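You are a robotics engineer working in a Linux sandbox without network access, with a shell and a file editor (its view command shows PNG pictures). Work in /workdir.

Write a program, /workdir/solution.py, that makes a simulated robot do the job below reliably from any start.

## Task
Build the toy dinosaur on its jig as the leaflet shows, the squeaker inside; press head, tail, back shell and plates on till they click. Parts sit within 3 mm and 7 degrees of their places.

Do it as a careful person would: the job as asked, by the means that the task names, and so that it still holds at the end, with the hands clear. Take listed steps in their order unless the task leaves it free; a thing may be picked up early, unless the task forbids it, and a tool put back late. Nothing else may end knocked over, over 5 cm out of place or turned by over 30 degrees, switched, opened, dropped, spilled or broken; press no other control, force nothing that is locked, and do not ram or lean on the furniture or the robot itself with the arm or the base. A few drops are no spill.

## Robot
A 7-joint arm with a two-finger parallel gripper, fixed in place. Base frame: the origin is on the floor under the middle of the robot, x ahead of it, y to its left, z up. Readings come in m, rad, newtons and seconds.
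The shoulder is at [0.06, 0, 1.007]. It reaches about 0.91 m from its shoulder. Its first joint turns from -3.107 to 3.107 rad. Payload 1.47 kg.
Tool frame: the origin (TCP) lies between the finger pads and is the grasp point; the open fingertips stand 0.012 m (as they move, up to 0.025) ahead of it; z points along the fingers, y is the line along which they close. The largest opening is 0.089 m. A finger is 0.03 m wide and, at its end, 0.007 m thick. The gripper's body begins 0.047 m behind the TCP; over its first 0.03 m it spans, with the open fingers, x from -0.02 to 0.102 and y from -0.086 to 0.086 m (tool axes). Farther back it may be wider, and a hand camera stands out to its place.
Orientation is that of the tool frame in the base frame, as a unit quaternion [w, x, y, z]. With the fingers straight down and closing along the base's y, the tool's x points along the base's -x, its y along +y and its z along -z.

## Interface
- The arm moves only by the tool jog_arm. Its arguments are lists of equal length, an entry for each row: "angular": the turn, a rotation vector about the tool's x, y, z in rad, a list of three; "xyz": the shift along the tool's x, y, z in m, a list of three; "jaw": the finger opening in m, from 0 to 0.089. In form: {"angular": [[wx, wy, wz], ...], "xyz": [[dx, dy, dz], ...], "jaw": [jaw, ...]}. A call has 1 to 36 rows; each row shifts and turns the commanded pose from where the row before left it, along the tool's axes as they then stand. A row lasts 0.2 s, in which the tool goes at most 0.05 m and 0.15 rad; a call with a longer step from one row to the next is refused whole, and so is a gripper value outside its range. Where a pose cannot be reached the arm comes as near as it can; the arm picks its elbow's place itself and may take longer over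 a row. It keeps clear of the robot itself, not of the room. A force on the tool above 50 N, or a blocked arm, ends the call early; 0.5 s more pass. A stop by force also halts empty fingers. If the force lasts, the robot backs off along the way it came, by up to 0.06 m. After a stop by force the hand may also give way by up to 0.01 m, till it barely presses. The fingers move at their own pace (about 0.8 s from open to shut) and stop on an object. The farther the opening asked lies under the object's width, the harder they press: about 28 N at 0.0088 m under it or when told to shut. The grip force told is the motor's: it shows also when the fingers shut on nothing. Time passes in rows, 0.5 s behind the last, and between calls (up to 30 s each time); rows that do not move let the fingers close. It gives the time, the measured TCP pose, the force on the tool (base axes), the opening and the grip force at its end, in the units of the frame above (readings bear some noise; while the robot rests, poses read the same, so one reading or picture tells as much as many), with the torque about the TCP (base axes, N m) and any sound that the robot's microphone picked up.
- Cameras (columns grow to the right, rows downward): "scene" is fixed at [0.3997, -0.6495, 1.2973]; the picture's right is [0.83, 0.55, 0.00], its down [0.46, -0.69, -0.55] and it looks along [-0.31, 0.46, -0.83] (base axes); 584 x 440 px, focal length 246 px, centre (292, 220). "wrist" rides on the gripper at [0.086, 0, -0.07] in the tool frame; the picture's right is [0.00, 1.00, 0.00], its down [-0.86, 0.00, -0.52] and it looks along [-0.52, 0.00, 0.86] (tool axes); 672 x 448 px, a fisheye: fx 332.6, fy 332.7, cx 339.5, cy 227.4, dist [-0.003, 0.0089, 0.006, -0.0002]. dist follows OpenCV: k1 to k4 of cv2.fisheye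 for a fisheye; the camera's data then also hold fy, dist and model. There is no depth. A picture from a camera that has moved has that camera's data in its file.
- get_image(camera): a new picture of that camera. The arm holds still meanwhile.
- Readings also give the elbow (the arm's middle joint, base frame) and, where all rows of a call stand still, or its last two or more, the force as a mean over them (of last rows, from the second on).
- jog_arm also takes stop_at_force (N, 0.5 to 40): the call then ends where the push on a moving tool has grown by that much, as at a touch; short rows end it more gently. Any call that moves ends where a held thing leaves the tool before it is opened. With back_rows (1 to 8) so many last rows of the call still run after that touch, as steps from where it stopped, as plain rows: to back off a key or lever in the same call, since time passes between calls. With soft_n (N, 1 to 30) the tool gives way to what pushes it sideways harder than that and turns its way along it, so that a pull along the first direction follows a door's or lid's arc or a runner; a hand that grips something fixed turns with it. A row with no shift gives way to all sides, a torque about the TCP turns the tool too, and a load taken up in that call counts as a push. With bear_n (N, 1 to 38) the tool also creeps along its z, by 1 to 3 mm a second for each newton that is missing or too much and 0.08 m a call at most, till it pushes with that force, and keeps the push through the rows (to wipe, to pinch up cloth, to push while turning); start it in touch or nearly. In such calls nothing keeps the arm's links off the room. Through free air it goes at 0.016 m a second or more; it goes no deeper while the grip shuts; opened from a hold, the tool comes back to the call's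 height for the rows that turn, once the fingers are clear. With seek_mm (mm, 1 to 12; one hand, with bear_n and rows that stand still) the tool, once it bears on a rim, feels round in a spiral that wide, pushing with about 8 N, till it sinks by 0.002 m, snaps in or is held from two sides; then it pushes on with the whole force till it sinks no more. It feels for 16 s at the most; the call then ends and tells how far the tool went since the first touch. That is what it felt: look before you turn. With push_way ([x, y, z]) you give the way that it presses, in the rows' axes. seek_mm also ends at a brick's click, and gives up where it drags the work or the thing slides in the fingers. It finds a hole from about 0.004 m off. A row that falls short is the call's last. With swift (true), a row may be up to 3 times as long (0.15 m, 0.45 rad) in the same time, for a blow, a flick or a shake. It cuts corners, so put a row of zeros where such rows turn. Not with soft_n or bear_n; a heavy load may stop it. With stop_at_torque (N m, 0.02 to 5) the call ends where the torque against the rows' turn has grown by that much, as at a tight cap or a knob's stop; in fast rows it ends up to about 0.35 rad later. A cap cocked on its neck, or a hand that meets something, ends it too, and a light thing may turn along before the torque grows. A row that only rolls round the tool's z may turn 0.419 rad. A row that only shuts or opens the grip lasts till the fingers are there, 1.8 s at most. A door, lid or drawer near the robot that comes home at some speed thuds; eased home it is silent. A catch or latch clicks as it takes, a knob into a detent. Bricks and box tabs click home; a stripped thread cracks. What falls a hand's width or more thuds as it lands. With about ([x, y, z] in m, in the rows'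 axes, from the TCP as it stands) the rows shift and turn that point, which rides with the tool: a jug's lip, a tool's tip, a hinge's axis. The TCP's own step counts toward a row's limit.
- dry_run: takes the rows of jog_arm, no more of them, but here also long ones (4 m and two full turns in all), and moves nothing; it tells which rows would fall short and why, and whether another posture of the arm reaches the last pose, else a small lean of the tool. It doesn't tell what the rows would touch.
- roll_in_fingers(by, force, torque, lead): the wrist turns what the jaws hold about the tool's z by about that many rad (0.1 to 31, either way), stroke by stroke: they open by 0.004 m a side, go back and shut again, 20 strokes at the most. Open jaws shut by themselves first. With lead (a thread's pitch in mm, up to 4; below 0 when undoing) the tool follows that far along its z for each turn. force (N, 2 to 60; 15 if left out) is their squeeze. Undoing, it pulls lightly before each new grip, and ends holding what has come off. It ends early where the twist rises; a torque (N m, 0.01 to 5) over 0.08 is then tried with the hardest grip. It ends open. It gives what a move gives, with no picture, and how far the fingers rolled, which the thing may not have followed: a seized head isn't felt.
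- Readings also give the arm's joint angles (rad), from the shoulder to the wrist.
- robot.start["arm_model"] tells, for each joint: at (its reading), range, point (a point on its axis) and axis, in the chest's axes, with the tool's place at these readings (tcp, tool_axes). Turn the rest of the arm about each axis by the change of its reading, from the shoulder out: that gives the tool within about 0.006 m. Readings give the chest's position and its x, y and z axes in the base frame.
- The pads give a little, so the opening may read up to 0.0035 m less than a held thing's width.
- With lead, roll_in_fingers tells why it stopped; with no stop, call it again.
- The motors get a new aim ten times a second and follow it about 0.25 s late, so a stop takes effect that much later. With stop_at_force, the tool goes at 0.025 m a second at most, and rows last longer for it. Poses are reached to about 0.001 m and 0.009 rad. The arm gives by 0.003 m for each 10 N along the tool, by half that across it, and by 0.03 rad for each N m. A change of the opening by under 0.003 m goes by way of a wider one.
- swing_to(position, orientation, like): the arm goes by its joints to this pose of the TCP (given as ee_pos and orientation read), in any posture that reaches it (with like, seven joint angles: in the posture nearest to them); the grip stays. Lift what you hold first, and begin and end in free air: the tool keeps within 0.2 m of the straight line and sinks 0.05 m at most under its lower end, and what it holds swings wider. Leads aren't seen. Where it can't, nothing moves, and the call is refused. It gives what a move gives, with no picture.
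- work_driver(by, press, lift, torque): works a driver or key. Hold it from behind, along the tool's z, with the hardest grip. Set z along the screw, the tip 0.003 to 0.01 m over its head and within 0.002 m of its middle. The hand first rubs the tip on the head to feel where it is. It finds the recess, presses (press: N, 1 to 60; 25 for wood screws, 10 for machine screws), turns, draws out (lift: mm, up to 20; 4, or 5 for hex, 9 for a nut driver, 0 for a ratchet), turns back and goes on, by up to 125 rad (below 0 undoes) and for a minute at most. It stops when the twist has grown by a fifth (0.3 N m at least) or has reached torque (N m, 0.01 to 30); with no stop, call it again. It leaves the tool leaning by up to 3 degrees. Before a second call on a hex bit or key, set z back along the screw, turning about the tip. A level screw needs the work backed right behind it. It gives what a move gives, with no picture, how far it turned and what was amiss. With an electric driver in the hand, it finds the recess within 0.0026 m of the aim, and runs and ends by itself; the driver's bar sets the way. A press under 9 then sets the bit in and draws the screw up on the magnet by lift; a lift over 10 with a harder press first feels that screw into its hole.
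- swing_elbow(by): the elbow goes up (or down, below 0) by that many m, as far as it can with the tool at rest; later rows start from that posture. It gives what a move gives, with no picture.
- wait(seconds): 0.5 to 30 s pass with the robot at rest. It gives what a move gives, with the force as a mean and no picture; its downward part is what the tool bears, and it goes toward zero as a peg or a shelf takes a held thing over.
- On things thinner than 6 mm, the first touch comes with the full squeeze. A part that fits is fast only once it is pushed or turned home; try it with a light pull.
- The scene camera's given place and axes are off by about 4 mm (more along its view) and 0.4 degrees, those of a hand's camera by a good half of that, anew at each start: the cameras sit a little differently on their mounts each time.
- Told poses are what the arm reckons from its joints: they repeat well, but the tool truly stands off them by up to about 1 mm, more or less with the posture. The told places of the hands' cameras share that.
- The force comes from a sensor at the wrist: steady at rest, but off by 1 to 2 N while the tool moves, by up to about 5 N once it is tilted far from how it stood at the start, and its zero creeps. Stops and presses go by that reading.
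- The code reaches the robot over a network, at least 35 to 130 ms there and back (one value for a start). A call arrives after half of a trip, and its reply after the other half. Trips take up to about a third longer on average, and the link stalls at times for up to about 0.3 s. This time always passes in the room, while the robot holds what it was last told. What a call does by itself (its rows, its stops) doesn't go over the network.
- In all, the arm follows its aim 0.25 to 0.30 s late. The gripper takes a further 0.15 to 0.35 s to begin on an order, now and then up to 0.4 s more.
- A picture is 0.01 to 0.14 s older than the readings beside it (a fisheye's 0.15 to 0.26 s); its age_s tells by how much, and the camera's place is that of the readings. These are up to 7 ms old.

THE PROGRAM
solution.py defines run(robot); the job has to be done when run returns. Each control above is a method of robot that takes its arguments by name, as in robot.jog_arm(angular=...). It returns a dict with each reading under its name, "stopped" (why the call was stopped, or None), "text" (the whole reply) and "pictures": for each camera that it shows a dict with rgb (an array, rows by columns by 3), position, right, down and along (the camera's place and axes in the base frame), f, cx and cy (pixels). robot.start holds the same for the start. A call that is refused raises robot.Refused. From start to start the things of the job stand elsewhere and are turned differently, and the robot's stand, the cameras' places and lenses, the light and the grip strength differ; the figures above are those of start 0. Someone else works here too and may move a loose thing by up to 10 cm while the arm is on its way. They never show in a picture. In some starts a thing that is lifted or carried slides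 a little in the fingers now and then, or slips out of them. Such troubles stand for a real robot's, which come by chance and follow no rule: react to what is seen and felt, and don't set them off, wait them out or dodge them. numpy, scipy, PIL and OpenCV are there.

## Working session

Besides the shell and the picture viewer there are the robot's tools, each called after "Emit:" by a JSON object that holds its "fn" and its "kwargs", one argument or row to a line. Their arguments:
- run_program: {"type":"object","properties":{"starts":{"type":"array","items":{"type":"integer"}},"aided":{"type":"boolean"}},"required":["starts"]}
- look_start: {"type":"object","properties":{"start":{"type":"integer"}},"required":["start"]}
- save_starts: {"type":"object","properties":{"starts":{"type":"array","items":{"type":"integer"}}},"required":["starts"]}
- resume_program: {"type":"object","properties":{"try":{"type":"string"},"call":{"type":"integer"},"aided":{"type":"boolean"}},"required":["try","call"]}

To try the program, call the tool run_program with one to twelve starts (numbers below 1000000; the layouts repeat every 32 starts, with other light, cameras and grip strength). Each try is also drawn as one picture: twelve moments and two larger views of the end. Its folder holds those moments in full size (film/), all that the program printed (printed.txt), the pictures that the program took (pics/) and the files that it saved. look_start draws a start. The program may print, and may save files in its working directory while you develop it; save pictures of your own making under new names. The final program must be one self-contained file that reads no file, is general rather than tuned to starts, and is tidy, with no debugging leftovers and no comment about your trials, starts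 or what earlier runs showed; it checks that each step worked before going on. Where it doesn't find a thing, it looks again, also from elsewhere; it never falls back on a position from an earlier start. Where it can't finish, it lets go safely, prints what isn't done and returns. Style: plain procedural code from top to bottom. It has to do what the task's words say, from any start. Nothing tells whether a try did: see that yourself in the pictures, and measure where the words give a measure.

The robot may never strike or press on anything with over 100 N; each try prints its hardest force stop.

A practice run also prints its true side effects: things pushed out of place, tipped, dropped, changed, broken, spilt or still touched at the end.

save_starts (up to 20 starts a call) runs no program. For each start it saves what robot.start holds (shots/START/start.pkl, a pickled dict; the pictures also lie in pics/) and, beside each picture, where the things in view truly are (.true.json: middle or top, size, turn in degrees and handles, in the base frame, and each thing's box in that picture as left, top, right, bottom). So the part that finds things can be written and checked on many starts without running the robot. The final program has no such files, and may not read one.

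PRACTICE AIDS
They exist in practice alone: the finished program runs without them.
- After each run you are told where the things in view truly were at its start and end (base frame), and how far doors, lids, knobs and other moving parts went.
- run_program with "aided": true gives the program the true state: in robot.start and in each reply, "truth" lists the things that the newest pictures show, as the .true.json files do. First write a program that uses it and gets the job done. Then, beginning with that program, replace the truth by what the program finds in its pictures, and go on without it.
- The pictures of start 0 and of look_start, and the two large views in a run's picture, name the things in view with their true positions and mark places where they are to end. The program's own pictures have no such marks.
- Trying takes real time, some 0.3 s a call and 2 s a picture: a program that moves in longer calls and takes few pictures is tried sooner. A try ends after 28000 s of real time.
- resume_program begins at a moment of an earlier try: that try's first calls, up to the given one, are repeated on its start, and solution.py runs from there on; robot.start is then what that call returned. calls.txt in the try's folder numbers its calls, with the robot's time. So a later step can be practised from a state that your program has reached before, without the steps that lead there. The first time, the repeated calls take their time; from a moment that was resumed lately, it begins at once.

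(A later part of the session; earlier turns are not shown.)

Emit:
{"fn": "run_program", "kwargs": {
  "starts": [495,496,497,498,499,500,501,502,503,504,505,506],
  "aided": true
}}

```text
start 495: the program ran to its end; ended at 1304 s after 862 calls; force stops 0; side effects: none; picture: runs/046_start495/film.png
truly, at the start (base frame, m): figure jig middle [0.415, 0.23, 0.75], turned 96.0 degrees; cream belly shell middle [0.113, 0.514, 0.762], turned -113.0 degrees; dinosaur leg middle [0.674, 0.349, 0.754], turned -151.0 degrees; dinosaur leg middle [0.609, 0.231, 0.754], turned 119.0 degrees; dinosaur leg middle [0.539, 0.31, 0.754], turned -162.0 degrees; dinosaur leg middle [0.776, 0.193, 0.754], turned -58.0 degrees; black squeaker middle [0.718, 0.011, 0.758], turned -132.0 degrees; dinosaur head middle [0.58, 0.413, 0.755], turned 144.0 degrees; dinosaur tail middle [0.493, 0.499, 0.755], turned 165.0 degrees; teal back shell middle [0.257, 0.582, 0.765], turned -51.0 degrees; small red back plate middle [0.704, 0.226, 0.747], turned -170.0 degrees; medium red back plate middle [0.727, 0.299, 0.758], turned 49.0 degrees; large red back plate middle [0.723, 0.15, 0.769], turned -45.0 degrees; medium red back plate middle [0.557, 0.033, 0.758], turned 170.0 degrees; small red back plate middle [0.677, 0.088, 0.76], turned 174.0 degrees; tray of dinosaur shells middle [0.269, 0.507, 0.747], turned -48.0 degrees
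truly, at the end (base frame, m): figure jig middle [0.415, 0.23, 0.75], turned 96.0 degrees; cream belly shell middle [0.415, 0.23, 0.791], turned 96.0 degrees; dinosaur leg middle [0.403, 0.194, 0.768], turned -157.0 degrees; dinosaur leg middle [0.393, 0.261, 0.768], turned 111.0 degrees; dinosaur head middle [0.423, 0.157, 0.809], turned 96.0 degrees; dinosaur tail middle [0.408, 0.304, 0.809], turned 96.0 degrees; teal back shell middle [0.415, 0.229, 0.824], turned -84.0 degrees; small red back plate middle [0.411, 0.273, 0.847], turned -82.0 degrees; medium red back plate middle [0.413, 0.252, 0.853], turned -84.0 degrees; large red back plate middle [0.415, 0.229, 0.856], turned 96.0 degrees; medium red back plate middle [0.417, 0.206, 0.853], turned 95.0 degrees; small red back plate middle [0.42, 0.185, 0.847], turned -84.0 degrees
The head has slipped out of the fingers.
The head has slipped out of the fingers.
The small plate has slipped out of the fingers.
The medium plate has slipped out of the fingers.
The dinosaur is built.

start 496: the program ran to its end; ended at 1456 s after 908 calls; force stops 0; side effects: none; picture: runs/046_start496/film.png
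truly, at the start (base frame, m): figure jig middle [0.455, -0.08, 0.75], turned 3.0 degrees; cream belly shell middle [0.592, 0.097, 0.759], turned 88.0 degrees; dinosaur leg middle [0.567, -0.342, 0.754], turned -26.0 degrees; dinosaur leg middle [0.47, -0.273, 0.76], turned -116.0 degrees; dinosaur leg middle [0.404, 0.044, 0.754], turned 29.0 degrees; black squeaker middle [0.629, -0.201, 0.752], turned -106.0 degrees; dinosaur head middle [0.315, 0.177, 0.755], turned 152.0 degrees; dinosaur tail middle [0.331, 0.311, 0.755], turned 83.0 degrees; teal back shell middle [0.463, 0.326, 0.765], turned 28.0 degrees; small red back plate middle [0.637, -0.347, 0.754], turned -155.0 degrees; medium red back plate middle [0.54, -0.252, 0.764], turned -27.0 degrees; large red back plate middle [0.518, -0.305, 0.769], turned -90.0 degrees; medium red back plate middle [0.401, -0.509, 0.758], turned -77.0 degrees; small red back plate middle [0.47, -0.369, 0.76], turned -161.0 degrees; white parts board middle [0.46, -0.305, 0.749], turned -90.0 degrees
truly, at the end (base frame, m): figure jig middle [0.455, -0.08, 0.75], turned 4.0 degrees; cream belly shell middle [0.455, -0.08, 0.791], turned 4.0 degrees; dinosaur leg middle [0.49, -0.096, 0.768], turned -165.0 degrees; dinosaur leg middle [0.422, -0.098, 0.768], turned -157.0 degrees; dinosaur head middle [0.383, -0.085, 0.809], turned 4.0 degrees; dinosaur tail middle [0.53, -0.074, 0.809], turned 4.0 degrees; teal back shell middle [0.455, -0.08, 0.824], turned 4.0 degrees; small red back plate middle [0.411, -0.083, 0.847], turned -174.0 degrees; medium red back plate middle [0.478, -0.078, 0.853], turned 4.0 degrees; large red back plate middle [0.455, -0.08, 0.856], turned 4.0 degrees; medium red back plate middle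 [0.432, -0.082, 0.853], turned 6.0 degrees; small red back plate middle [0.499, -0.077, 0.847], turned -176.0 degrees; dinosaur leaflet middle [0.787, -0.03, 0.873], turned -84.0 degrees; white parts board middle [0.46, -0.305, 0.749], turned -90.0 degrees
The leg has slipped out of the fingers.
The small plate has slipped out of the fingers.
The medium plate has slipped out of the fingers.
The dinosaur is built.

start 497: the program ran to its end; ended at 1311 s after 856 calls; force stops 0; side effects: none; picture: runs/046_start497/film.png
truly, at the start (base frame, m): figure jig middle [0.494, -0.148, 0.75], turned -93.0 degrees; cream belly shell middle [0.353, 0.222, 0.763], turned -5.0 degrees; dinosaur leg middle [0.319, -0.437, 0.754], turned 164.0 degrees; dinosaur leg middle [0.617, -0.423, 0.754], turned 164.0 degrees; dinosaur leg middle [0.345, -0.244, 0.754], turned 115.0 degrees; dinosaur leg middle [0.4, -0.257, 0.754], turned -155.0 degrees; black squeaker middle [0.578, -0.472, 0.752], turned -53.0 degrees; dinosaur head middle [0.392, 0.053, 0.759], turned 76.0 degrees; dinosaur tail middle [0.381, -0.107, 0.755], turned 80.0 degrees; teal back shell middle [0.505, 0.19, 0.765], turned -93.0 degrees; small red back plate middle [0.358, -0.354, 0.747], turned 141.0 degrees; medium red back plate middle [0.646, -0.336, 0.758], turned 85.0 degrees; large red back plate middle [0.518, -0.405, 0.769], turned -90.0 degrees; medium red back plate middle [0.632, -0.473, 0.758], turned -138.0 degrees; small red back plate middle [0.511, -0.591, 0.754], turned -47.0 degrees; tray of dinosaur shells middle [0.452, 0.15, 0.747], turned -90.0 degrees
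truly, at the end (base frame, m): figure jig middle [0.494, -0.148, 0.75], turned -93.0 degrees; cream belly shell middle [0.494, -0.148, 0.791], turned -93.0 degrees; dinosaur leg middle [0.473, -0.18, 0.768], turned 157.0 degrees; dinosaur head middle [0.498, -0.075, 0.809], turned -92.0 degrees; dinosaur tail middle [0.49, -0.223, 0.809], turned -93.0 degrees; teal back shell middle [0.494, -0.147, 0.824], turned 86.0 degrees; small red back plate middle [0.492, -0.191, 0.847], turned 85.0 degrees; medium red back plate middle [0.496, -0.124, 0.853], turned 87.0 degrees; large red back plate middle [0.494, -0.147, 0.856], turned -93.0 degrees; medium red back plate middle [0.493, -0.17, 0.853], turned -94.0 degrees; small red back plate middle [0.497, -0.103, 0.847], turned -94.0 degrees; dinosaur leaflet middle [0.809, -0.128, 0.873], turned -99.0 degrees
The belly has slipped out of the fingers.
The belly has slipped out of the fingers.
The back has slipped out of the fingers.
The large plate has slipped out of the fingers.
The dinosaur is built.

start 498: the program ran to its end; ended at 1597 s after 1080 calls; force stops 0; side effects: none; picture: runs/046_start498/film.png
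truly, at the start (base frame, m): figure jig middle [0.448, 0.079, 0.75], turned 3.0 degrees; cream belly shell middle [0.297, 0.378, 0.762], turned -118.0 degrees; dinosaur leg middle [0.289, 0.022, 0.754], turned -151.0 degrees; dinosaur leg middle [0.581, -0.38, 0.754], turned 41.0 degrees; dinosaur leg middle [0.299, 0.104, 0.754], turned 97.0 degrees; dinosaur leg middle [0.268, -0.176, 0.754], turned 167.0 degrees; black squeaker middle [0.351, -0.042, 0.752], turned 139.0 degrees; dinosaur head middle [0.47, 0.411, 0.759], turned 55.0 degrees; dinosaur tail middle [0.252, 0.246, 0.755], turned 59.0 degrees; teal back shell middle [0.658, 0.45, 0.761], turned 124.0 degrees; small red back plate middle [0.48, -0.09, 0.745], turned 33.0 degrees; medium red back plate middle [0.637, -0.239, 0.758], turned -98.0 degrees; large red back plate middle [0.468, -0.205, 0.769], turned -90.0 degrees; medium red back plate middle [0.513, -0.292, 0.745], turned 119.0 degrees; small red back plate middle [0.538, -0.411, 0.754], turned 103.0 degrees; white parts board middle [0.41, -0.205, 0.749], turned -90.0 degrees
truly, at the end (base frame, m): figure jig middle [0.448, 0.079, 0.75], turned 4.0 degrees; cream belly shell middle [0.448, 0.079, 0.791], turned 3.0 degrees; dinosaur leg middle [0.413, 0.092, 0.768], turned -141.0 degrees; dinosaur leg middle [0.48, 0.1, 0.768], turned 127.0 degrees; dinosaur head middle [0.375, 0.075, 0.809], turned 3.0 degrees; dinosaur tail middle [0.523, 0.083, 0.809], turned 3.0 degrees; teal back shell middle [0.447, 0.079, 0.824], turned 3.0 degrees; small red back plate middle [0.403, 0.076, 0.847], turned 3.0 degrees; medium red back plate middle [0.424, 0.077, 0.853], turned 3.0 degrees; large red back plate middle [0.447, 0.079,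 0.856], turned -2.0 degrees; medium red back plate middle [0.47, 0.08, 0.853], turned 4.0 degrees; small red back plate middle [0.491, 0.081, 0.847], turned -175.0 degrees; dinosaur leaflet middle [0.741, 0.09, 0.873], turned -92.0 degrees
The squeaker has slipped out of the fingers.
The small plate has slipped out of the fingers.
The small plate has slipped out of the fingers.
The dinosaur is built.

start 499: the program ran to its end; ended at 1303 s after 920 calls; force stops 0; side effects: dino plate on the floor; picture: runs/046_start499/film.png
truly, at the start (base frame, m): figure jig middle [0.46, -0.095, 0.75], turned -90.0 degrees; cream belly shell middle [0.406, 0.188, 0.763], turned -90.0 degrees; dinosaur leg middle [0.498, -0.598, 0.754], turned -70.0 degrees; dinosaur leg middle [0.483, -0.502, 0.754], turned 145.0 degrees; dinosaur leg middle [0.641, -0.247, 0.754], turned -108.0 degrees; dinosaur leg middle [0.645, -0.508, 0.754], turned -91.0 degrees; black squeaker middle [0.575, -0.043, 0.752], turned -131.0 degrees; dinosaur head middle [0.342, -0.169, 0.755], turned 46.0 degrees; dinosaur tail middle [0.398, 0.29, 0.759], turned -174.0 degrees; teal back shell middle [0.501, 0.257, 0.765], turned -92.0 degrees; small red back plate middle [0.487, -0.238, 0.754], turned 135.0 degrees; medium red back plate middle [0.638, -0.172, 0.758], turned 161.0 degrees; large red back plate middle [0.518, -0.355, 0.769], turned -90.0 degrees; medium red back plate middle [0.538, -0.527, 0.758], turned -88.0 degrees; small red back plate middle [0.593, -0.5, 0.754], turned -122.0 degrees; white parts board middle [0.46, -0.355, 0.749], turned -90.0 degrees
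truly, at the end (base frame, m): figure jig middle [0.46, -0.095, 0.75], turned -90.0 degrees; cream belly shell middle [0.46, -0.095, 0.791], turned -90.0 degrees; dinosaur leg middle [0.475, -0.061, 0.768], turned -63.0 degrees; dinosaur leg middle [0.444, -0.061, 0.768], turned -113.0 degrees; dinosaur head middle [0.459, -0.022, 0.809], turned -90.0 degrees; dinosaur tail middle [0.46, -0.17, 0.809], turned -90.0 degrees; teal back shell middle [0.46, -0.095, 0.824], turned 90.0 degrees; medium red back plate middle [0.46, -0.072, 0.853], turned 89.0 degrees; large red back plate middle [0.46, -0.095, 0.856], turned -91.0 degrees; medium red back plate middle [0.46, -0.118, 0.853], turned 90.0 degrees; small red back plate middle [0.46, -0.139, 0.847], turned 89.0 degrees; tray of dinosaur shells middle [0.46, 0.192, 0.747], turned -89.0 degrees
The small plate has slipped out of the fingers.
The small plate has slipped out of the fingers.
The small plate has slipped out of the fingers.
Not done, not in place: small plate

start 500: the program ran to its end; ended at 1176 s after 777 calls; force stops 0; side effects: none; picture: runs/046_start500/film.png
truly, at the start (base frame, m): figure jig middle [0.524, -0.099, 0.75], turned 78.0 degrees; cream belly shell middle [0.615, 0.11, 0.759], turned 83.0 degrees; dinosaur leg middle [0.633, -0.515, 0.754], turned -84.0 degrees; dinosaur leg middle [0.675, -0.337, 0.754], turned 177.0 degrees; dinosaur leg middle [0.394, -0.398, 0.76], turned 163.0 degrees; dinosaur leg middle [0.573, -0.405, 0.754], turned 143.0 degrees; black squeaker middle [0.342, -0.115, 0.752], turned -73.0 degrees; dinosaur head middle [0.321, -0.045, 0.755], turned -176.0 degrees; dinosaur tail middle [0.303, 0.178, 0.755], turned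 -138.0 degrees; teal back shell middle [0.631, 0.294, 0.761], turned -92.0 degrees; small red back plate middle [0.447, -0.229, 0.754], turned 60.0 degrees; medium red back plate middle [0.411, -0.211, 0.758], turned -44.0 degrees; large red back plate middle [0.518, -0.355, 0.769], turned -90.0 degrees; medium red back plate middle [0.475, -0.399, 0.764], turned -44.0 degrees; small red back plate middle [0.657, -0.575, 0.754], turned -155.0 degrees; white parts board middle [0.46, -0.355, 0.749], turned -90.0 degrees
truly, at the end (base frame, m): figure jig middle [0.524, -0.099, 0.75], turned 78.0 degrees; cream belly shell middle [0.524, -0.099, 0.791], turned 78.0 degrees; dinosaur head middle [0.508, -0.17, 0.809], turned 77.0 degrees; dinosaur tail middle [0.54, -0.026, 0.809], turned 77.0 degrees; teal back shell middle [0.524, -0.1, 0.824], turned 78.0 degrees; small red back plate middle [0.514, -0.143, 0.847], turned -104.0 degrees; medium red back plate middle [0.529, -0.077, 0.853], turned 78.0 degrees; large red back plate middle [0.524, -0.1, 0.856], turned -102.0 degrees; medium red back plate middle [0.519, -0.122, 0.853], turned 77.0 degrees; small red back plate middle [0.533, -0.057, 0.847], turned 78.0 degrees; dinosaur leaflet middle [0.799, -0.051, 0.873], turned -99.0 degrees; white parts board middle [0.462, -0.357, 0.749], turned -91.0 degrees
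The squeaker has slipped out of the fingers.
The large plate has slipped out of the fingers.
The large plate has slipped out of the fingers.
The dinosaur is built.

start 501: the program ran to its end; ended at 1268 s after 880 calls; force stops 0; side effects: none; picture: runs/046_start501/film.png
truly, at the start (base frame, m): figure jig middle [0.461, 0.177, 0.75], turned -118.0 degrees; cream belly shell middle [0.144, 0.416, 0.762], turned 41.0 degrees; dinosaur leg middle [0.561, 0.318, 0.754], turned 38.0 degrees; dinosaur leg middle [0.587, 0.066, 0.76], turned -17.0 degrees; dinosaur leg middle [0.758, 0.133, 0.754], turned 85.0 degrees; dinosaur leg middle [0.726, -0.112, 0.754], turned 55.0 degrees; black squeaker middle [0.695, 0.282, 0.752], turned -158.0 degrees; dinosaur head middle [0.499, 0.457, 0.755], turned -47.0 degrees; dinosaur tail middle [0.354, 0.337, 0.759], turned -46.0 degrees; teal back shell middle [0.253, 0.454, 0.765], turned 132.0 degrees; small red back plate middle [0.644, 0.043, 0.76], turned -165.0 degrees; medium red back plate middle [0.576, 0.129, 0.758], turned 137.0 degrees; large red back plate middle [0.723, 0.08, 0.769], turned -45.0 degrees; medium red back plate middle [0.922, 0.112, 0.758], turned -101.0 degrees; small red back plate middle [0.793, 0.077, 0.754], turned 143.0 degrees; tray of dinosaur shells middle [0.288, 0.414, 0.747], turned -48.0 degrees
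truly, at the end (base frame, m): figure jig middle [0.461, 0.177, 0.75], turned -118.0 degrees; cream belly shell middle [0.461, 0.177, 0.791], turned -118.0 degrees; dinosaur leg middle [0.428, 0.156, 0.768], turned 14.0 degrees; dinosaur leg middle [0.463, 0.214, 0.768], turned -46.0 degrees; dinosaur head middle [0.495, 0.241, 0.809], turned -118.0 degrees; dinosaur tail middle [0.426, 0.111, 0.809], turned -118.0 degrees; teal back shell middle [0.461, 0.177, 0.824], turned 62.0 degrees; small red back plate middle [0.482, 0.216, 0.847], turned -117.0 degrees; medium red back plate middle [0.45, 0.157, 0.853], turned 63.0 degrees; large red back plate middle [0.461, 0.177, 0.856], turned -117.0 degrees; medium red back plate middle [0.472, 0.197, 0.853], turned 63.0 degrees; small red back plate middle [0.44, 0.138, 0.847], turned -117.0 degrees
The tail has slipped out of the fingers.
The medium plate has slipped out of the fingers.
The small plate has slipped out of the fingers.
The dinosaur is built.

start 502: the program ran to its end; ended at 1376 s after 888 calls; force stops 0; side effects: none; picture: runs/046_start502/film.png
truly, at the start (base frame, m): figure jig middle [0.369, -0.009, 0.75], turned -159.0 degrees; cream belly shell middle [0.418, 0.433, 0.763], turned 134.0 degrees; dinosaur leg middle [0.331, -0.199, 0.754], turned -74.0 degrees; dinosaur leg middle [0.688, -0.348, 0.754], turned 167.0 degrees; dinosaur leg middle [0.573, -0.344, 0.754], turned 59.0 degrees; dinosaur leg middle [0.318, -0.144, 0.754], turned 47.0 degrees; black squeaker middle [0.562, -0.067, 0.752], turned 120.0 degrees; dinosaur head middle [0.589, 0.009, 0.755], turned -4.0 degrees; dinosaur tail middle [0.307, 0.171, 0.755], turned -118.0 degrees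; teal back shell middle [0.538, 0.355, 0.765], turned -87.0 degrees; small red back plate middle [0.612, -0.199, 0.754], turned -141.0 degrees; medium red back plate middle [0.476, -0.213, 0.764], turned -160.0 degrees; large red back plate middle [0.518, -0.305, 0.769], turned -90.0 degrees; medium red back plate middle [0.436, -0.398, 0.764], turned -69.0 degrees; small red back plate middle [0.456, -0.359, 0.76], turned -36.0 degrees; tray of dinosaur shells middle [0.503, 0.287, 0.747], turned -84.0 degrees
truly, at the end (base frame, m): figure jig middle [0.369, -0.009, 0.75], turned -159.0 degrees; cream belly shell middle [0.368, -0.009, 0.791], turned -159.0 degrees; dinosaur leg middle [0.395, 0.018, 0.768], turned -108.0 degrees; dinosaur leg middle [0.33, -0.003, 0.768], turned 44.0 degrees; dinosaur head middle [0.436, 0.017, 0.809], turned -160.0 degrees; dinosaur tail middle [0.298, -0.035, 0.809], turned -160.0 degrees; teal back shell middle [0.369, -0.009, 0.824], turned 21.0 degrees; small red back plate middle [0.328, -0.024, 0.847], turned 20.0 degrees; medium red back plate middle [0.347, -0.017, 0.853], turned -158.0 degrees; large red back plate middle [0.369, -0.009, 0.856], turned 19.0 degrees; medium red back plate middle [0.39, 0.0, 0.853], turned -160.0 degrees; small red back plate middle [0.41, 0.007, 0.847], turned 21.0 degrees; dinosaur leaflet middle [0.765, -0.073, 0.873], turned -93.0 degrees
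The squeaker has slipped out of the fingers.
The head has slipped out of the fingers.
The medium plate has slipped out of the fingers.
The medium plate has slipped out of the fingers.
The dinosaur is built.

start 503: the program ran to its end; ended at 1489 s after 984 calls; force stops 0; side effects: none; picture: runs/046_start503/film.png
truly, at the start (base frame, m): figure jig middle [0.421, -0.077, 0.75], turned -71.0 degrees; cream belly shell middle [0.335, 0.379, 0.761], turned 7.0 degrees; dinosaur leg middle [0.463, -0.254, 0.76], turned 127.0 degrees; dinosaur leg middle [0.455, -0.495, 0.754], turned 47.0 degrees; dinosaur leg middle [0.532, -0.558, 0.754], turned 135.0 degrees; dinosaur leg middle [0.34, -0.315, 0.754], turned -93.0 degrees; black squeaker middle [0.382, -0.403, 0.758], turned 162.0 degrees; dinosaur head middle [0.653, 0.241, 0.755], turned -57.0 degrees; dinosaur tail middle [0.409, 0.248, 0.759], turned 113.0 degrees; teal back shell middle [0.482, 0.296, 0.765], turned 100.0 degrees; small red back plate middle [0.601, -0.2, 0.754], turned 24.0 degrees; medium red back plate middle [0.566, -0.128, 0.758], turned -29.0 degrees; large red back plate middle [0.518, -0.305, 0.769], turned -90.0 degrees; medium red back plate middle [0.507, -0.501, 0.758], turned 52.0 degrees; small red back plate middle [0.704, -0.56, 0.754], turned 14.0 degrees; tray of dinosaur shells middle [0.458, 0.298, 0.747], turned -87.0 degrees
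truly, at the end (base frame, m): figure jig middle [0.421, -0.077, 0.75], turned -71.0 degrees; cream belly shell middle [0.422, -0.077, 0.791], turned -71.0 degrees; dinosaur leg middle [0.396, -0.05, 0.768], turned -31.0 degrees; dinosaur head middle [0.397, -0.009, 0.809], turned -69.0 degrees; dinosaur tail middle [0.446, -0.148, 0.809], turned -71.0 degrees; teal back shell middle [0.422, -0.076, 0.824], turned -71.0 degrees; small red back plate middle [0.407, -0.035, 0.847], turned -70.0 degrees; medium red back plate middle [0.429, -0.098, 0.853], turned -71.0 degrees; large red back plate middle [0.422, -0.076, 0.856], turned -70.0 degrees; medium red back plate middle [0.414, -0.055, 0.853], turned 109.0 degrees; small red back plate middle [0.436, -0.118, 0.847], turned -69.0 degrees; white parts board middle [0.46, -0.305, 0.749], turned -90.0 degrees; dinosaur leaflet middle [0.765, -0.083, 0.873], turned -82.0 degrees
The belly has slipped out of the fingers.
The head has slipped out of the fingers.
The head has slipped out of the fingers.
The small plate has slipped out of the fingers.
The small plate has slipped out of the fingers.
All parts are in place, but not every click was heard.

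start 504: the program ran to its end; ended at 1731 s after 1154 calls; force stops 0; side effects: dino plate on the floor; picture: runs/046_start504/film.png
truly, at the start (base frame, m): figure jig middle [0.446, 0.275, 0.75], turned 42.0 degrees; cream belly shell middle [0.113, 0.545, 0.763], turned 61.0 degrees; dinosaur leg middle [0.405, 0.097, 0.754], turned -135.0 degrees; dinosaur leg middle [0.641, 0.26, 0.754], turned 22.0 degrees; dinosaur leg middle [0.695, -0.034, 0.757], turned -87.0 degrees; dinosaur leg middle [0.444, 0.134, 0.754], turned -160.0 degrees; black squeaker middle [0.545, 0.201, 0.752], turned 166.0 degrees; dinosaur head middle [0.182, 0.459, 0.759], turned -164.0 degrees; dinosaur tail middle [0.232, 0.302, 0.755], turned -56.0 degrees; teal back shell middle [0.4, 0.538, 0.761], turned -47.0 degrees; small red back plate middle [0.839, 0.201, 0.754], turned 16.0 degrees; medium red back plate middle [0.521, 0.161, 0.758], turned -149.0 degrees; large red back plate middle [0.688, 0.115, 0.769], turned -45.0 degrees; medium red back plate middle [0.891, 0.061, 0.758], turned 154.0 degrees; small red back plate middle [0.781, 0.025, 0.754], turned -164.0 degrees; white parts board middle [0.647, 0.074, 0.749], turned -45.0 degrees
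truly, at the end (base frame, m): figure jig middle [0.446, 0.275, 0.75], turned 42.0 degrees; cream belly shell middle [0.446, 0.275, 0.791], turned 42.0 degrees; dinosaur leg middle [0.41, 0.264, 0.768], turned -104.0 degrees; dinosaur leg middle [0.459, 0.312, 0.768], turned -138.0 degrees; dinosaur head middle [0.392, 0.226, 0.809], turned 42.0 degrees; dinosaur tail middle [0.502, 0.325, 0.809], turned 42.0 degrees; teal back shell middle [0.446, 0.275, 0.824], turned -138.0 degrees; medium red back plate middle [0.463, 0.29, 0.853], turned -139.0 degrees; large red back plate middle [0.446, 0.275, 0.856], turned 42.0 degrees; medium red back plate middle [0.429, 0.259, 0.853], turned -138.0 degrees; small red back plate middle [0.479, 0.304, 0.847], turned 40.0 degrees; tray of dinosaur shells middle [0.226, 0.463, 0.747], turned -42.0 degrees
The head has slipped out of the fingers.
The head has slipped out of the fingers.
The small plate has slipped out of the fingers.
The small plate has slipped out of the fingers.
Not done, not in place: small plate

start 505: the program ran to its end; ended at 1171 s after 798 calls; force stops 0; side effects: none; picture: runs/046_start505/film.png
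truly, at the start (base frame, m): figure jig middle [0.499, 0.293, 0.75], turned -45.0 degrees; cream belly shell middle [0.178, 0.402, 0.759], turned -79.0 degrees; dinosaur leg middle [0.771, 0.003, 0.754], turned 77.0 degrees; dinosaur leg middle [0.423, 0.162, 0.754], turned -84.0 degrees; dinosaur leg middle [0.626, -0.006, 0.751], turned -37.0 degrees; dinosaur leg middle [0.561, 0.385, 0.754], turned 87.0 degrees; black squeaker middle [0.659, 0.253, 0.752], turned -47.0 degrees; dinosaur head middle [0.333, 0.25, 0.755], turned -151.0 degrees; dinosaur tail middle [0.445, 0.715, 0.755], turned 121.0 degrees; teal back shell middle [0.274, 0.542, 0.765], turned -174.0 degrees; small red back plate middle [0.634, 0.099, 0.76], turned 11.0 degrees; medium red back plate middle [0.614, 0.339, 0.758], turned -101.0 degrees; medium red back plate middle [0.886, -0.054, 0.758], turned -142.0 degrees; small red back plate middle [0.851, 0.051, 0.754], turned -11.0 degrees
truly, at the end (base frame, m): figure jig middle [0.499, 0.293, 0.75], turned -45.0 degrees; dinosaur leg middle [0.51, 0.256, 0.768], turned -67.0 degrees; dinosaur head middle [0.448, 0.345, 0.809], turned -44.0 degrees; dinosaur tail middle [0.551, 0.24, 0.809], turned -47.0 degrees; teal back shell middle [0.499, 0.294, 0.824], turned 135.0 degrees; small red back plate middle [0.468, 0.325, 0.847], turned -46.0 degrees; medium red back plate middle [0.515, 0.278, 0.853], turned -46.0 degrees; large red back plate middle [0.499, 0.294, 0.856], turned -46.0 degrees; medium red back plate middle [0.483, 0.31, 0.853], turned 135.0 degrees; small red back plate middle [0.53, 0.263, 0.847], turned 135.0 degrees; dinosaur leaflet middle [0.702, 0.441, 0.873], turned -46.0 degrees
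The belly has slipped out of the fingers.
The back has slipped out of the fingers.
The back has slipped out of the fingers.
solution.py:2342: RuntimeWarning: invalid value encountered in arccos
  wrapf('plan_drag',lambda r,p,part:None if not r else f"{r['stroke']*1000} tilt {np.degrees(np.arccos(-r['tool'][2,2])):.0f} c{r['cost']:.1f}")
The dinosaur is built.

start 506: the program ran to its end; ended at 852 s after 631 calls; force stops 0; side effects: none; picture: runs/046_start506/film.png
truly, at the start (base frame, m): figure jig middle [0.429, -0.043, 0.75], turned 174.0 degrees; cream belly shell middle [0.319, 0.323, 0.761], turned -171.0 degrees; dinosaur leg middle [0.437, -0.481, 0.754], turned 71.0 degrees; dinosaur leg middle [0.584, -0.093, 0.754], turned 59.0 degrees; dinosaur leg middle [0.485, -0.537, 0.754], turned 140.0 degrees; dinosaur leg middle [0.445, -0.151, 0.754], turned 42.0 degrees; black squeaker middle [0.303, -0.256, 0.752], turned -70.0 degrees; dinosaur head middle [0.639, 0.067, 0.755], turned 89.0 degrees; dinosaur tail middle [0.31, 0.22, 0.755], turned 115.0 degrees; teal back shell middle [0.673, 0.283, 0.761], turned -113.0 degrees; small red back plate middle [0.637, -0.157, 0.754], turned 138.0 degrees; medium red back plate middle [0.55, -0.131, 0.758], turned 9.0 degrees; large red back plate middle [0.518, -0.305, 0.769], turned -90.0 degrees; medium red back plate middle [0.486, -0.348, 0.764], turned -134.0 degrees; small red back plate middle [0.565, -0.428, 0.745], turned -26.0 degrees; tray of dinosaur shells middle [0.46, 0.245, 0.747], turned -90.0 degrees
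truly, at the end (base frame, m): figure jig middle [0.429, -0.043, 0.75], turned 174.0 degrees; cream belly shell middle [0.429, -0.042, 0.791], turned 174.0 degrees; dinosaur leg middle [0.398, -0.02, 0.768], turned 174.0 degrees; dinosaur leg middle [0.465, -0.031, 0.768], turned -123.0 degrees; dinosaur head middle [0.501, -0.05, 0.809], turned 174.0 degrees; dinosaur tail middle [0.354, -0.034, 0.809], turned 174.0 degrees; teal back shell middle [0.429, -0.042, 0.824], turned 174.0 degrees; small red back plate middle [0.473, -0.047, 0.847], turned 175.0 degrees; medium red back plate middle [0.406, -0.04, 0.853], turned -7.0 degrees; large red back plate middle [0.429, -0.042, 0.856], turned -7.0 degrees; medium red back plate middle [0.452, -0.045, 0.853], turned -7.0 degrees; small red back plate middle [0.386, -0.038, 0.847], turned 176.0 degrees; dinosaur leaflet middle [0.803, -0.034, 0.873], turned -100.0 degrees; white parts board middle [0.46, -0.305, 0.749], turned -90.0 degrees
The leg has slipped out of the fingers.
The dinosaur is built.
```

```bash
cd /workdir; for s in 499 504; do echo == $s; grep -A7 "FORCED DROP small" runs/046_start$s/trace.txt | cut -c1-190; grep -B6 -A8 "LOST small" runs/046_start$s/trace.txt | tail -16 | cut -c1-190; done; echo == 503; grep -E "HEARD|FORCED|press|set_in|LOST|sits|ADOPT" runs/046_start503/trace.txt | cut -c1-150 | sed -n '14,90p'
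```

```text
== 499
787s c564 v109 FORCED DROP small plate [ 481.4 -233.9  907.2] 1/42 gap 0.0
788s c565 v109 give_up LOST small plate
804s c578 v113 inspect small [ 485.8 -238.3  755. ] r0.16 -> small plate [ 501.9 -225.5  744.9] q0.76 L90 h72 views 2 truth [-1.1  0.5 -0.1] L90
812s c585 v115 inspect small [ 501.9 -225.5  744.9] r0.07 -> small plate [ 501.8 -225.   744.9] q0.79 L90 h72 views 2 truth [-1.2  1.  -0.1] L90
821s c592 v117 sits back home [-0.2  0.8  0.6] 0.3 cs0.85
821s c592 v117 sits small plate home [-0.1 -0.2  0.9] -0.6 cs0.98
821s c592 v117 sits medium plate home [-0.3 -0.4  0.3] -0.8 cs0.98
821s c592 v117 sits large plate home [-0.1 -0.5  0. ] -0.1 cs0.96
--
901s c641 v122 FORCED DROP small plate [ 341.4 -400.5  873.6] 14/83 gap 0.0
902s c642 v122 give_up LOST small plate
919s c656 v126 inspect small [ 345.3 -414.9  755. ] r0.16 -> small plate [ 308.4 -549.2  745.1] q0.79 L77 h70 views 2 truth [-0.6 -1.2 -1.9] L76
928s c664 v128 inspect small [ 308.4 -549.2  745.1] r0.07 -> small plate [ 308.1 -547.9  747. ] q0.83 L76 h68 views 2 truth [-0.9  0.1 -0. ] L76
937s c670 v130 sits back home [-0.5  1.  -0.2] 0.5 cs0.82
937s c670 v130 sits small plate home [0.5 0.  0.9] -2.3 cs0.93
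937s c670 v130 sits medium plate home [-0.1 -0.4  1. ] -0.4 cs0.88
937s c670 v130 sits large plate home [ 0.1 -0.7  0.9] -1.1 cs0.91
937s c670 v130 sits medium plate home [ 0.2 -0.7  1.3] -0.4 cs0.94
937s c670 v130 plan_step small plate c5.1(p1.6 q0.4) y0 s-12 d4 t46/30 m7
956s c679 v131 come_down floor 0.6 miss [-0.1  0.2 -0.3]
960s c682 v131 pick_up True gap 10.0/10.0
963s c683 v131 HEARD thud, thud, thud, thud
963s c683 v131 STOPPED the held thing left the tool; the commanded pose is now the measured one
963s c683 v131 travel FAILED miss 459.7 goal [457.1 -29.  931.4] j [ 0.2 -0.1  0.   2.3 -0.6  1.1 -1.1] at [-0.4  0.1  0.   2.2 -1.   0.9  0.5]
964s c684 v131 give_up LOST small plate
982s c700 v136 inspect small [ 463.9 -320.6  755. ] r0.16 -> None views 3
994s c712 v140 overview 
1010s c721 v143 inspect small [388.8 -95.1 761.5] r0.1 -> None views 3
1023s c731 v146 inspect small [428.2  -4.8 761.7] r0.1 -> None views 3
1033s c741 v149 inspect small [528.8 -94.1 762.4] r0.1 -> None views 3
1046s c753 v152 inspect small [ 489.5 -184.4  762.3] r0.1 -> None views 3
1059s c763 v155 inspect small [ 377.5 -552.5  755. ] r0.17 -> None views 3
1071s c772 v158 inspect small [ 377.5 -321.3  755. ] r0.17 -> None views 3
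== 504
1344s c882 v169 FORCED DROP small plate [785.2 237.2 855. ] 10/91 gap 0.0
1345s c883 v169 give_up LOST small plate
1361s c896 v173 inspect small [785.3 231.5 755.1] r0.16 -> small plate [750.8 190.9 745. ] q0.73 L90 h64 views 2 truth [ 0.8 -0.1  0. ] L90
1368s c902 v175 inspect small [750.8 190.9 745. ] r0.07 -> small plate [750.3 191.7 745. ] q0.80 L90 h63 views 2 truth [0.3 0.7 0. ] L90
1375s c908 v177 sits back home [1.2 0.2 1.1] 0.1 cs0.68
1375s c908 v177 sits small plate home [ 0.  -0.3  1. ] -1.7 cs0.96
1375s c908 v177 sits medium plate home [-0.5 -0.3  0.4] 0.1 cs0.96
1375s c908 v177 sits large plate home [-0.5 -0.2 -0.6] 1.2 cs0.94
--
1460s c956 v182 FORCED DROP small plate [ 661.6 -134.2  841. ] 32/88 gap 0.0
1461s c957 v182 give_up LOST small plate
1484s c974 v187 inspect small [ 673.8 -129.9  755.1] r0.16 -> None views 3
1497s c986 v191 overview 
1509s c995 v194 inspect small [493.8 224.1 763. ] r0.1 -> None views 3
1522s c1006 v197 inspect small [400.4 192.9 762.8] r0.1 -> None views 3
1538s c1018 v200 inspect small [399.4 327.5 762.2] r0.1 -> None views 3
1549s c1028 v203 inspect small [492.8 358.6 762.4] r0.1 -> None views 3
--
1423s c937 v181 inspect small [537.5 -22.5 745. ] r0.07 -> small plate [538.8 -22.6 745. ] q0.80 L90 h-56 views 2 truth [0.8 1.4 0. ] L90
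1423s c937 v181 plan_step small plate STAGE-slot c14.1(p3.1 q2.2) y2.5 s-12 d2 t60/30 m7
1445s c948 v182 come_down floor 0.4 miss [ 0.   0.2 -0.2]
1450s c952 v182 pick_up True gap 16.0/15.8
1458s c954 v182 HEARD thud, thud
1460s c956 v182 FORCED DROP small plate [ 661.6 -134.2  841. ] 32/88 gap 0.0
1461s c957 v182 give_up LOST small plate
1484s c974 v187 inspect small [ 673.8 -129.9  755.1] r0.16 -> None views 3
1497s c986 v191 overview 
1509s c995 v194 inspect small [493.8 224.1 763. ] r0.1 -> None views 3
1522s c1006 v197 inspect small [400.4 192.9 762.8] r0.1 -> None views 3
1538s c1018 v200 inspect small [399.4 327.5 762.2] r0.1 -> None views 3
1549s c1028 v203 inspect small [492.8 358.6 762.4] r0.1 -> None views 3
1563s c1039 v206 inspect small [ 735.  -126.2  755.1] r0.17 -> None views 3
1573s c1048 v209 inspect small [571.   37.9 755.1] r0.17 -> None views 3
== 503
307s c204 v42 give_up LOST belly
352s c229 v50 sits leg home [-0.4  0.1 -0.1] 0.0 cs0.74
352s c229 v50 sits leg home [-0.2 -0.2  0.1] 0.0 cs0.68
352s c229 v50 sits leg home [0.  0.1 0.2] 0.0 cs0.72
352s c229 v50 sits leg home [-0.3  0.5  0.2] 0.0 cs0.73
380s c249 v53 set_in ok short 0.3 F[0.0, -0.3, 0.9] 3N:13.8
391s c259 v55 sits belly home [ 0.3 -0.3  0. ] 0.0 cs0.88
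426s c285 v60 set_in ok short 0.6 F[-0.2, 0.0, 0.6] 3N:8.1
436s c295 v62 sits squeaker home [-0.2  0.4 -0. ] 0.0 cs0.99
515s c345 v73 HEARD thud
517s c347 v73 FORCED DROP head [510.9  12.6 889.2] 18/36 gap 0.0
518s c348 v73 give_up LOST head
549s c373 v81 sits belly home [ 0.3 -0.2  0.1] 0.0 cs0.83
549s c373 v81 sits squeaker home [-0.4  0.3  0.1] 0.0 cs0.97
570s c386 v82 HEARD thud
573s c388 v82 FORCED DROP head [589.2 -56.7 856.4] 4/38 gap 0.0
574s c389 v82 give_up LOST head
609s c416 v90 sits belly home [ 0.4 -0.2  0.2] -0.0 cs0.84
609s c416 v90 sits squeaker home [-0.3  0.8  0.1] 0.0 cs0.99
690s c463 v97 set_in ok short 5.8 F[-0.2, -0.1, -0.6] 4N:12.9
704s c472 v97 HEARD snap
705s c473 v97 press head True 3N:6.8 6N:0.0 9N:4.8
713s c480 v99 sits head home [-0.   0.4 -0.6] 1.0 cs0.81
754s c507 v104 set_in ok short 3.9 F[-0.1, -0.4, -0.4] 4N:14.6!
765s c514 v104 HEARD snap
766s c515 v104 press tail True 3N:11.7
774s c522 v106 sits tail home [ 0.1 -0.   0.1] -0.3 cs0.82
780s c528 v108 sits belly home [ 0.1 -0.8  0.1] -0.2 cs0.82
780s c528 v108 sits squeaker home [-0.   0.3  0.3] 0.0 cs0.98
780s c528 v108 sits head home [ 0.2  0.4 -0.3] 1.3 cs0.76
780s c528 v108 sits tail home [0.3 0.1 0.5] -0.1 cs0.85
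817s c554 v113 HEARD snap
817s c554 v113 set_in ok short 1.1 F[-0.2, -0.4, -1.2] 3N:10.7
828s c564 v115 sits back home [0.3 0.2 0.6] 0.2 cs0.75
866s c590 v118 FORCED DROP small plate [ 693.9 -538.8  839.2] 6/100 gap 0.0
867s c591 v118 give_up LOST small plate
908s c619 v126 sits back home [-0.2  0.3  0.7] 0.3 cs0.77
1082s c698 v136 HEARD thud
1085s c700 v136 FORCED DROP small plate [552.8  37.7 832.8] 123/124 gap 0.0
1086s c701 v136 give_up LOST small plate
1117s c726 v144 sits back home [-0.3  0.2  0.8] 0.4 cs0.78
1158s c750 v147 HEARD snap, pop
1161s c752 v147 set_in ok short 1.0 F[2.2, -2.5, -3.2] 3N:13.5 5N:0.2 8N:0.0
1176s c764 v147 press small plate False 3N:10.4 6N:0.3
1184s c771 v149 sits small plate home [-0.6  0.1  0.4] 1.6 cs0.95
1220s c797 v154 HEARD snap
1220s c797 v154 set_in ok short -0.7 F[-0.3, 0.6, 1.3] 3N:15.4
1232s c806 v154 press medium plate False 3N:13.2 6N:0.1
1240s c813 v156 sits medium plate home [-0.9  0.3 -0.2] -0.2 cs0.97
1281s c840 v161 HEARD snap
1281s c840 v161 set_in ok short -0.1 F[-0.1, -0.3, 0.6] 3N:15.6
1298s c852 v161 press large plate False 3N:12.5 6N:0.0 9N:0.0 12N:-0.1 16N:0.0!
1306s c859 v163 sits large plate home [-0.7  0.1 -0.5] 0.0 cs0.99
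1353s c889 v168 HEARD snap
1353s c889 v168 set_in ok short 1.0 F[-0.2, -0.4, 0.4] 3N:14.6
1366s c898 v168 press medium plate False 3N:12.5 6N:0.0
1374s c905 v170 sits medium plate home [-1.1  0.3 -0.3] 0.1 cs0.97
1413s c931 v175 HEARD snap
1413s c931 v175 set_in ok short 1.5 F[0.4, -0.6, -0.2] 3N:13.6
1426s c940 v175 press small plate False 3N:10.5 6N:0.0
1434s c947 v177 sits small plate home [-0.9  0.1  0.6] 0.4 cs0.95
1441s c953 v179 sits back home [ 1.2  1.  -0.1] 0.4 cs0.76
1441s c953 v179 sits small plate home [-0.2  0.   1.4] 1.1 cs0.93
1441s c953 v179 sits medium plate home [-0.9 -0.5  1.1] -0.5 cs0.97
1441s c953 v179 sits large plate home [-0.5 -0.5  0.4] 0.6 cs0.95
1441s c953 v179 sits medium plate home [ 0.  -0.9  1.5] -0.8 cs0.93
1441s c953 v179 sits small plate home [ 0.2 -0.3  0.6] 0.3 cs0.97
1450s c959 v179 press small plate False 3N:10.6 6N:0.0
1457s c964 v179 press medium plate False 3N:12.0 6N:0.0
1468s c972 v179 press large plate False 3N:11.1 6N:0.0 9N:0.0 12N:0.0 16N:0.3
1476s c977 v179 press medium plate False 3N:11.3 6N:0.0
1484s c982 v179 press small plate False 3N:11.5 6N:0.1
```

```bash
cd /workdir && grep -l "not every click" runs/0[234]*/printed.txt; grep -H "pop" runs/0[34]*/trace.txt | cut -c6-100; ls -d runs/0[34]*_start* | wc -l; awk -F's ' '$1>1117 && $1<1190' runs/046_start503/trace.txt | cut -c1-200; grep -h "press .* False" runs/04[0-6]*/trace.txt | wc -l;  grep -H "press .* False" runs/04[0-6]*/trace.txt | cut -c6-110 | grep -v 503
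```

```text
runs/030_start214/printed.txt
runs/046_start503/printed.txt
030_start200/trace.txt:856s c575 v110 HEARD pop
030_start214/trace.txt:1092s c742 v136 HEARD snap, pop
032_start243/trace.txt:1294s c887 v174 HEARD pop
032_start254/trace.txt:1023s c677 v130 HEARD pop
034_start337/trace.txt:639s c483 v97 HEARD pop
035_start354/trace.txt:1311s c801 v161 HEARD pop
038_start436/trace.txt:776s c550 v105 HEARD pop
039_start435/trace.txt:880s c629 v119 HEARD pop
040_start437/trace.txt:927s c604 v118 HEARD pop
040_start437/trace.txt:1001s c675 v128 HEARD pop
046_start503/trace.txt:1158s c750 v147 HEARD snap, pop
139
1142s c738 v145 pick_up True gap 15.9/15.8
1150s c744 v146 aim hand q0.65 [ 0.5 -0.6 -1. ] [ 2.4  0.4 -1.1] truth [ 0.7 -1.4  0.7] L1 goal [ 0.1 -0.5 -0.6]
1155s c748 v147 aim hand q0.63 [ 0.5 -0.2 -0.6] [-0.4  0.1  0.2] truth [ 0.9 -1.2 -0. ] L1 goal [-1.  -0.5 -0.3]
1158s c750 v147 HEARD snap, pop
1161s c752 v147 set_in ok short 1.0 F[2.2, -2.5, -3.2] 3N:13.5 5N:0.2 8N:0.0
1176s c764 v147 press small plate False 3N:10.4 6N:0.3
1184s c771 v149 sits small plate home [-0.6  0.1  0.4] 1.6 cs0.95
23
040_start444/trace.txt:427s c291 v58 press head False 3N:13.2 6N:0.0 9N:0.0 12N:0.2 16N:0.7!
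042_start453/trace.txt:542s c378 v71 press tail False 3N:7.4 6N:6.9 9N:0.0 12N:0.0 16N:0.3!
043_start468/trace.txt:676s c461 v89 press small plate False 3N:13.4 6N:0.2
043_start468/trace.txt:693s c474 v91 press small plate False 3N:13.7 6N:0.3
043_start468/trace.txt:710s c487 v93 press small plate False 3N:11.6 6N:0.2
044_start471/trace.txt:580s c430 v81 press small plate False 3N:12.7 6N:0.2
044_start471/trace.txt:597s c443 v83 press small plate False 3N:11.7 6N:0.1
044_start471/trace.txt:614s c456 v85 press small plate False 3N:11.5 6N:0.6
046_start496/trace.txt:1052s c691 v134 press medium plate False 3N:6.6 6N:0.3
046_start496/trace.txt:1070s c704 v136 press medium plate False 3N:9.7 6N:0.4
046_start496/trace.txt:1087s c717 v138 press medium plate False 3N:8.1 6N:0.5
046_start498/trace.txt:909s c612 v113 press small plate False 3N:20.8!
046_start504/trace.txt:918s c606 v117 press small plate False 3N:20.3!
```

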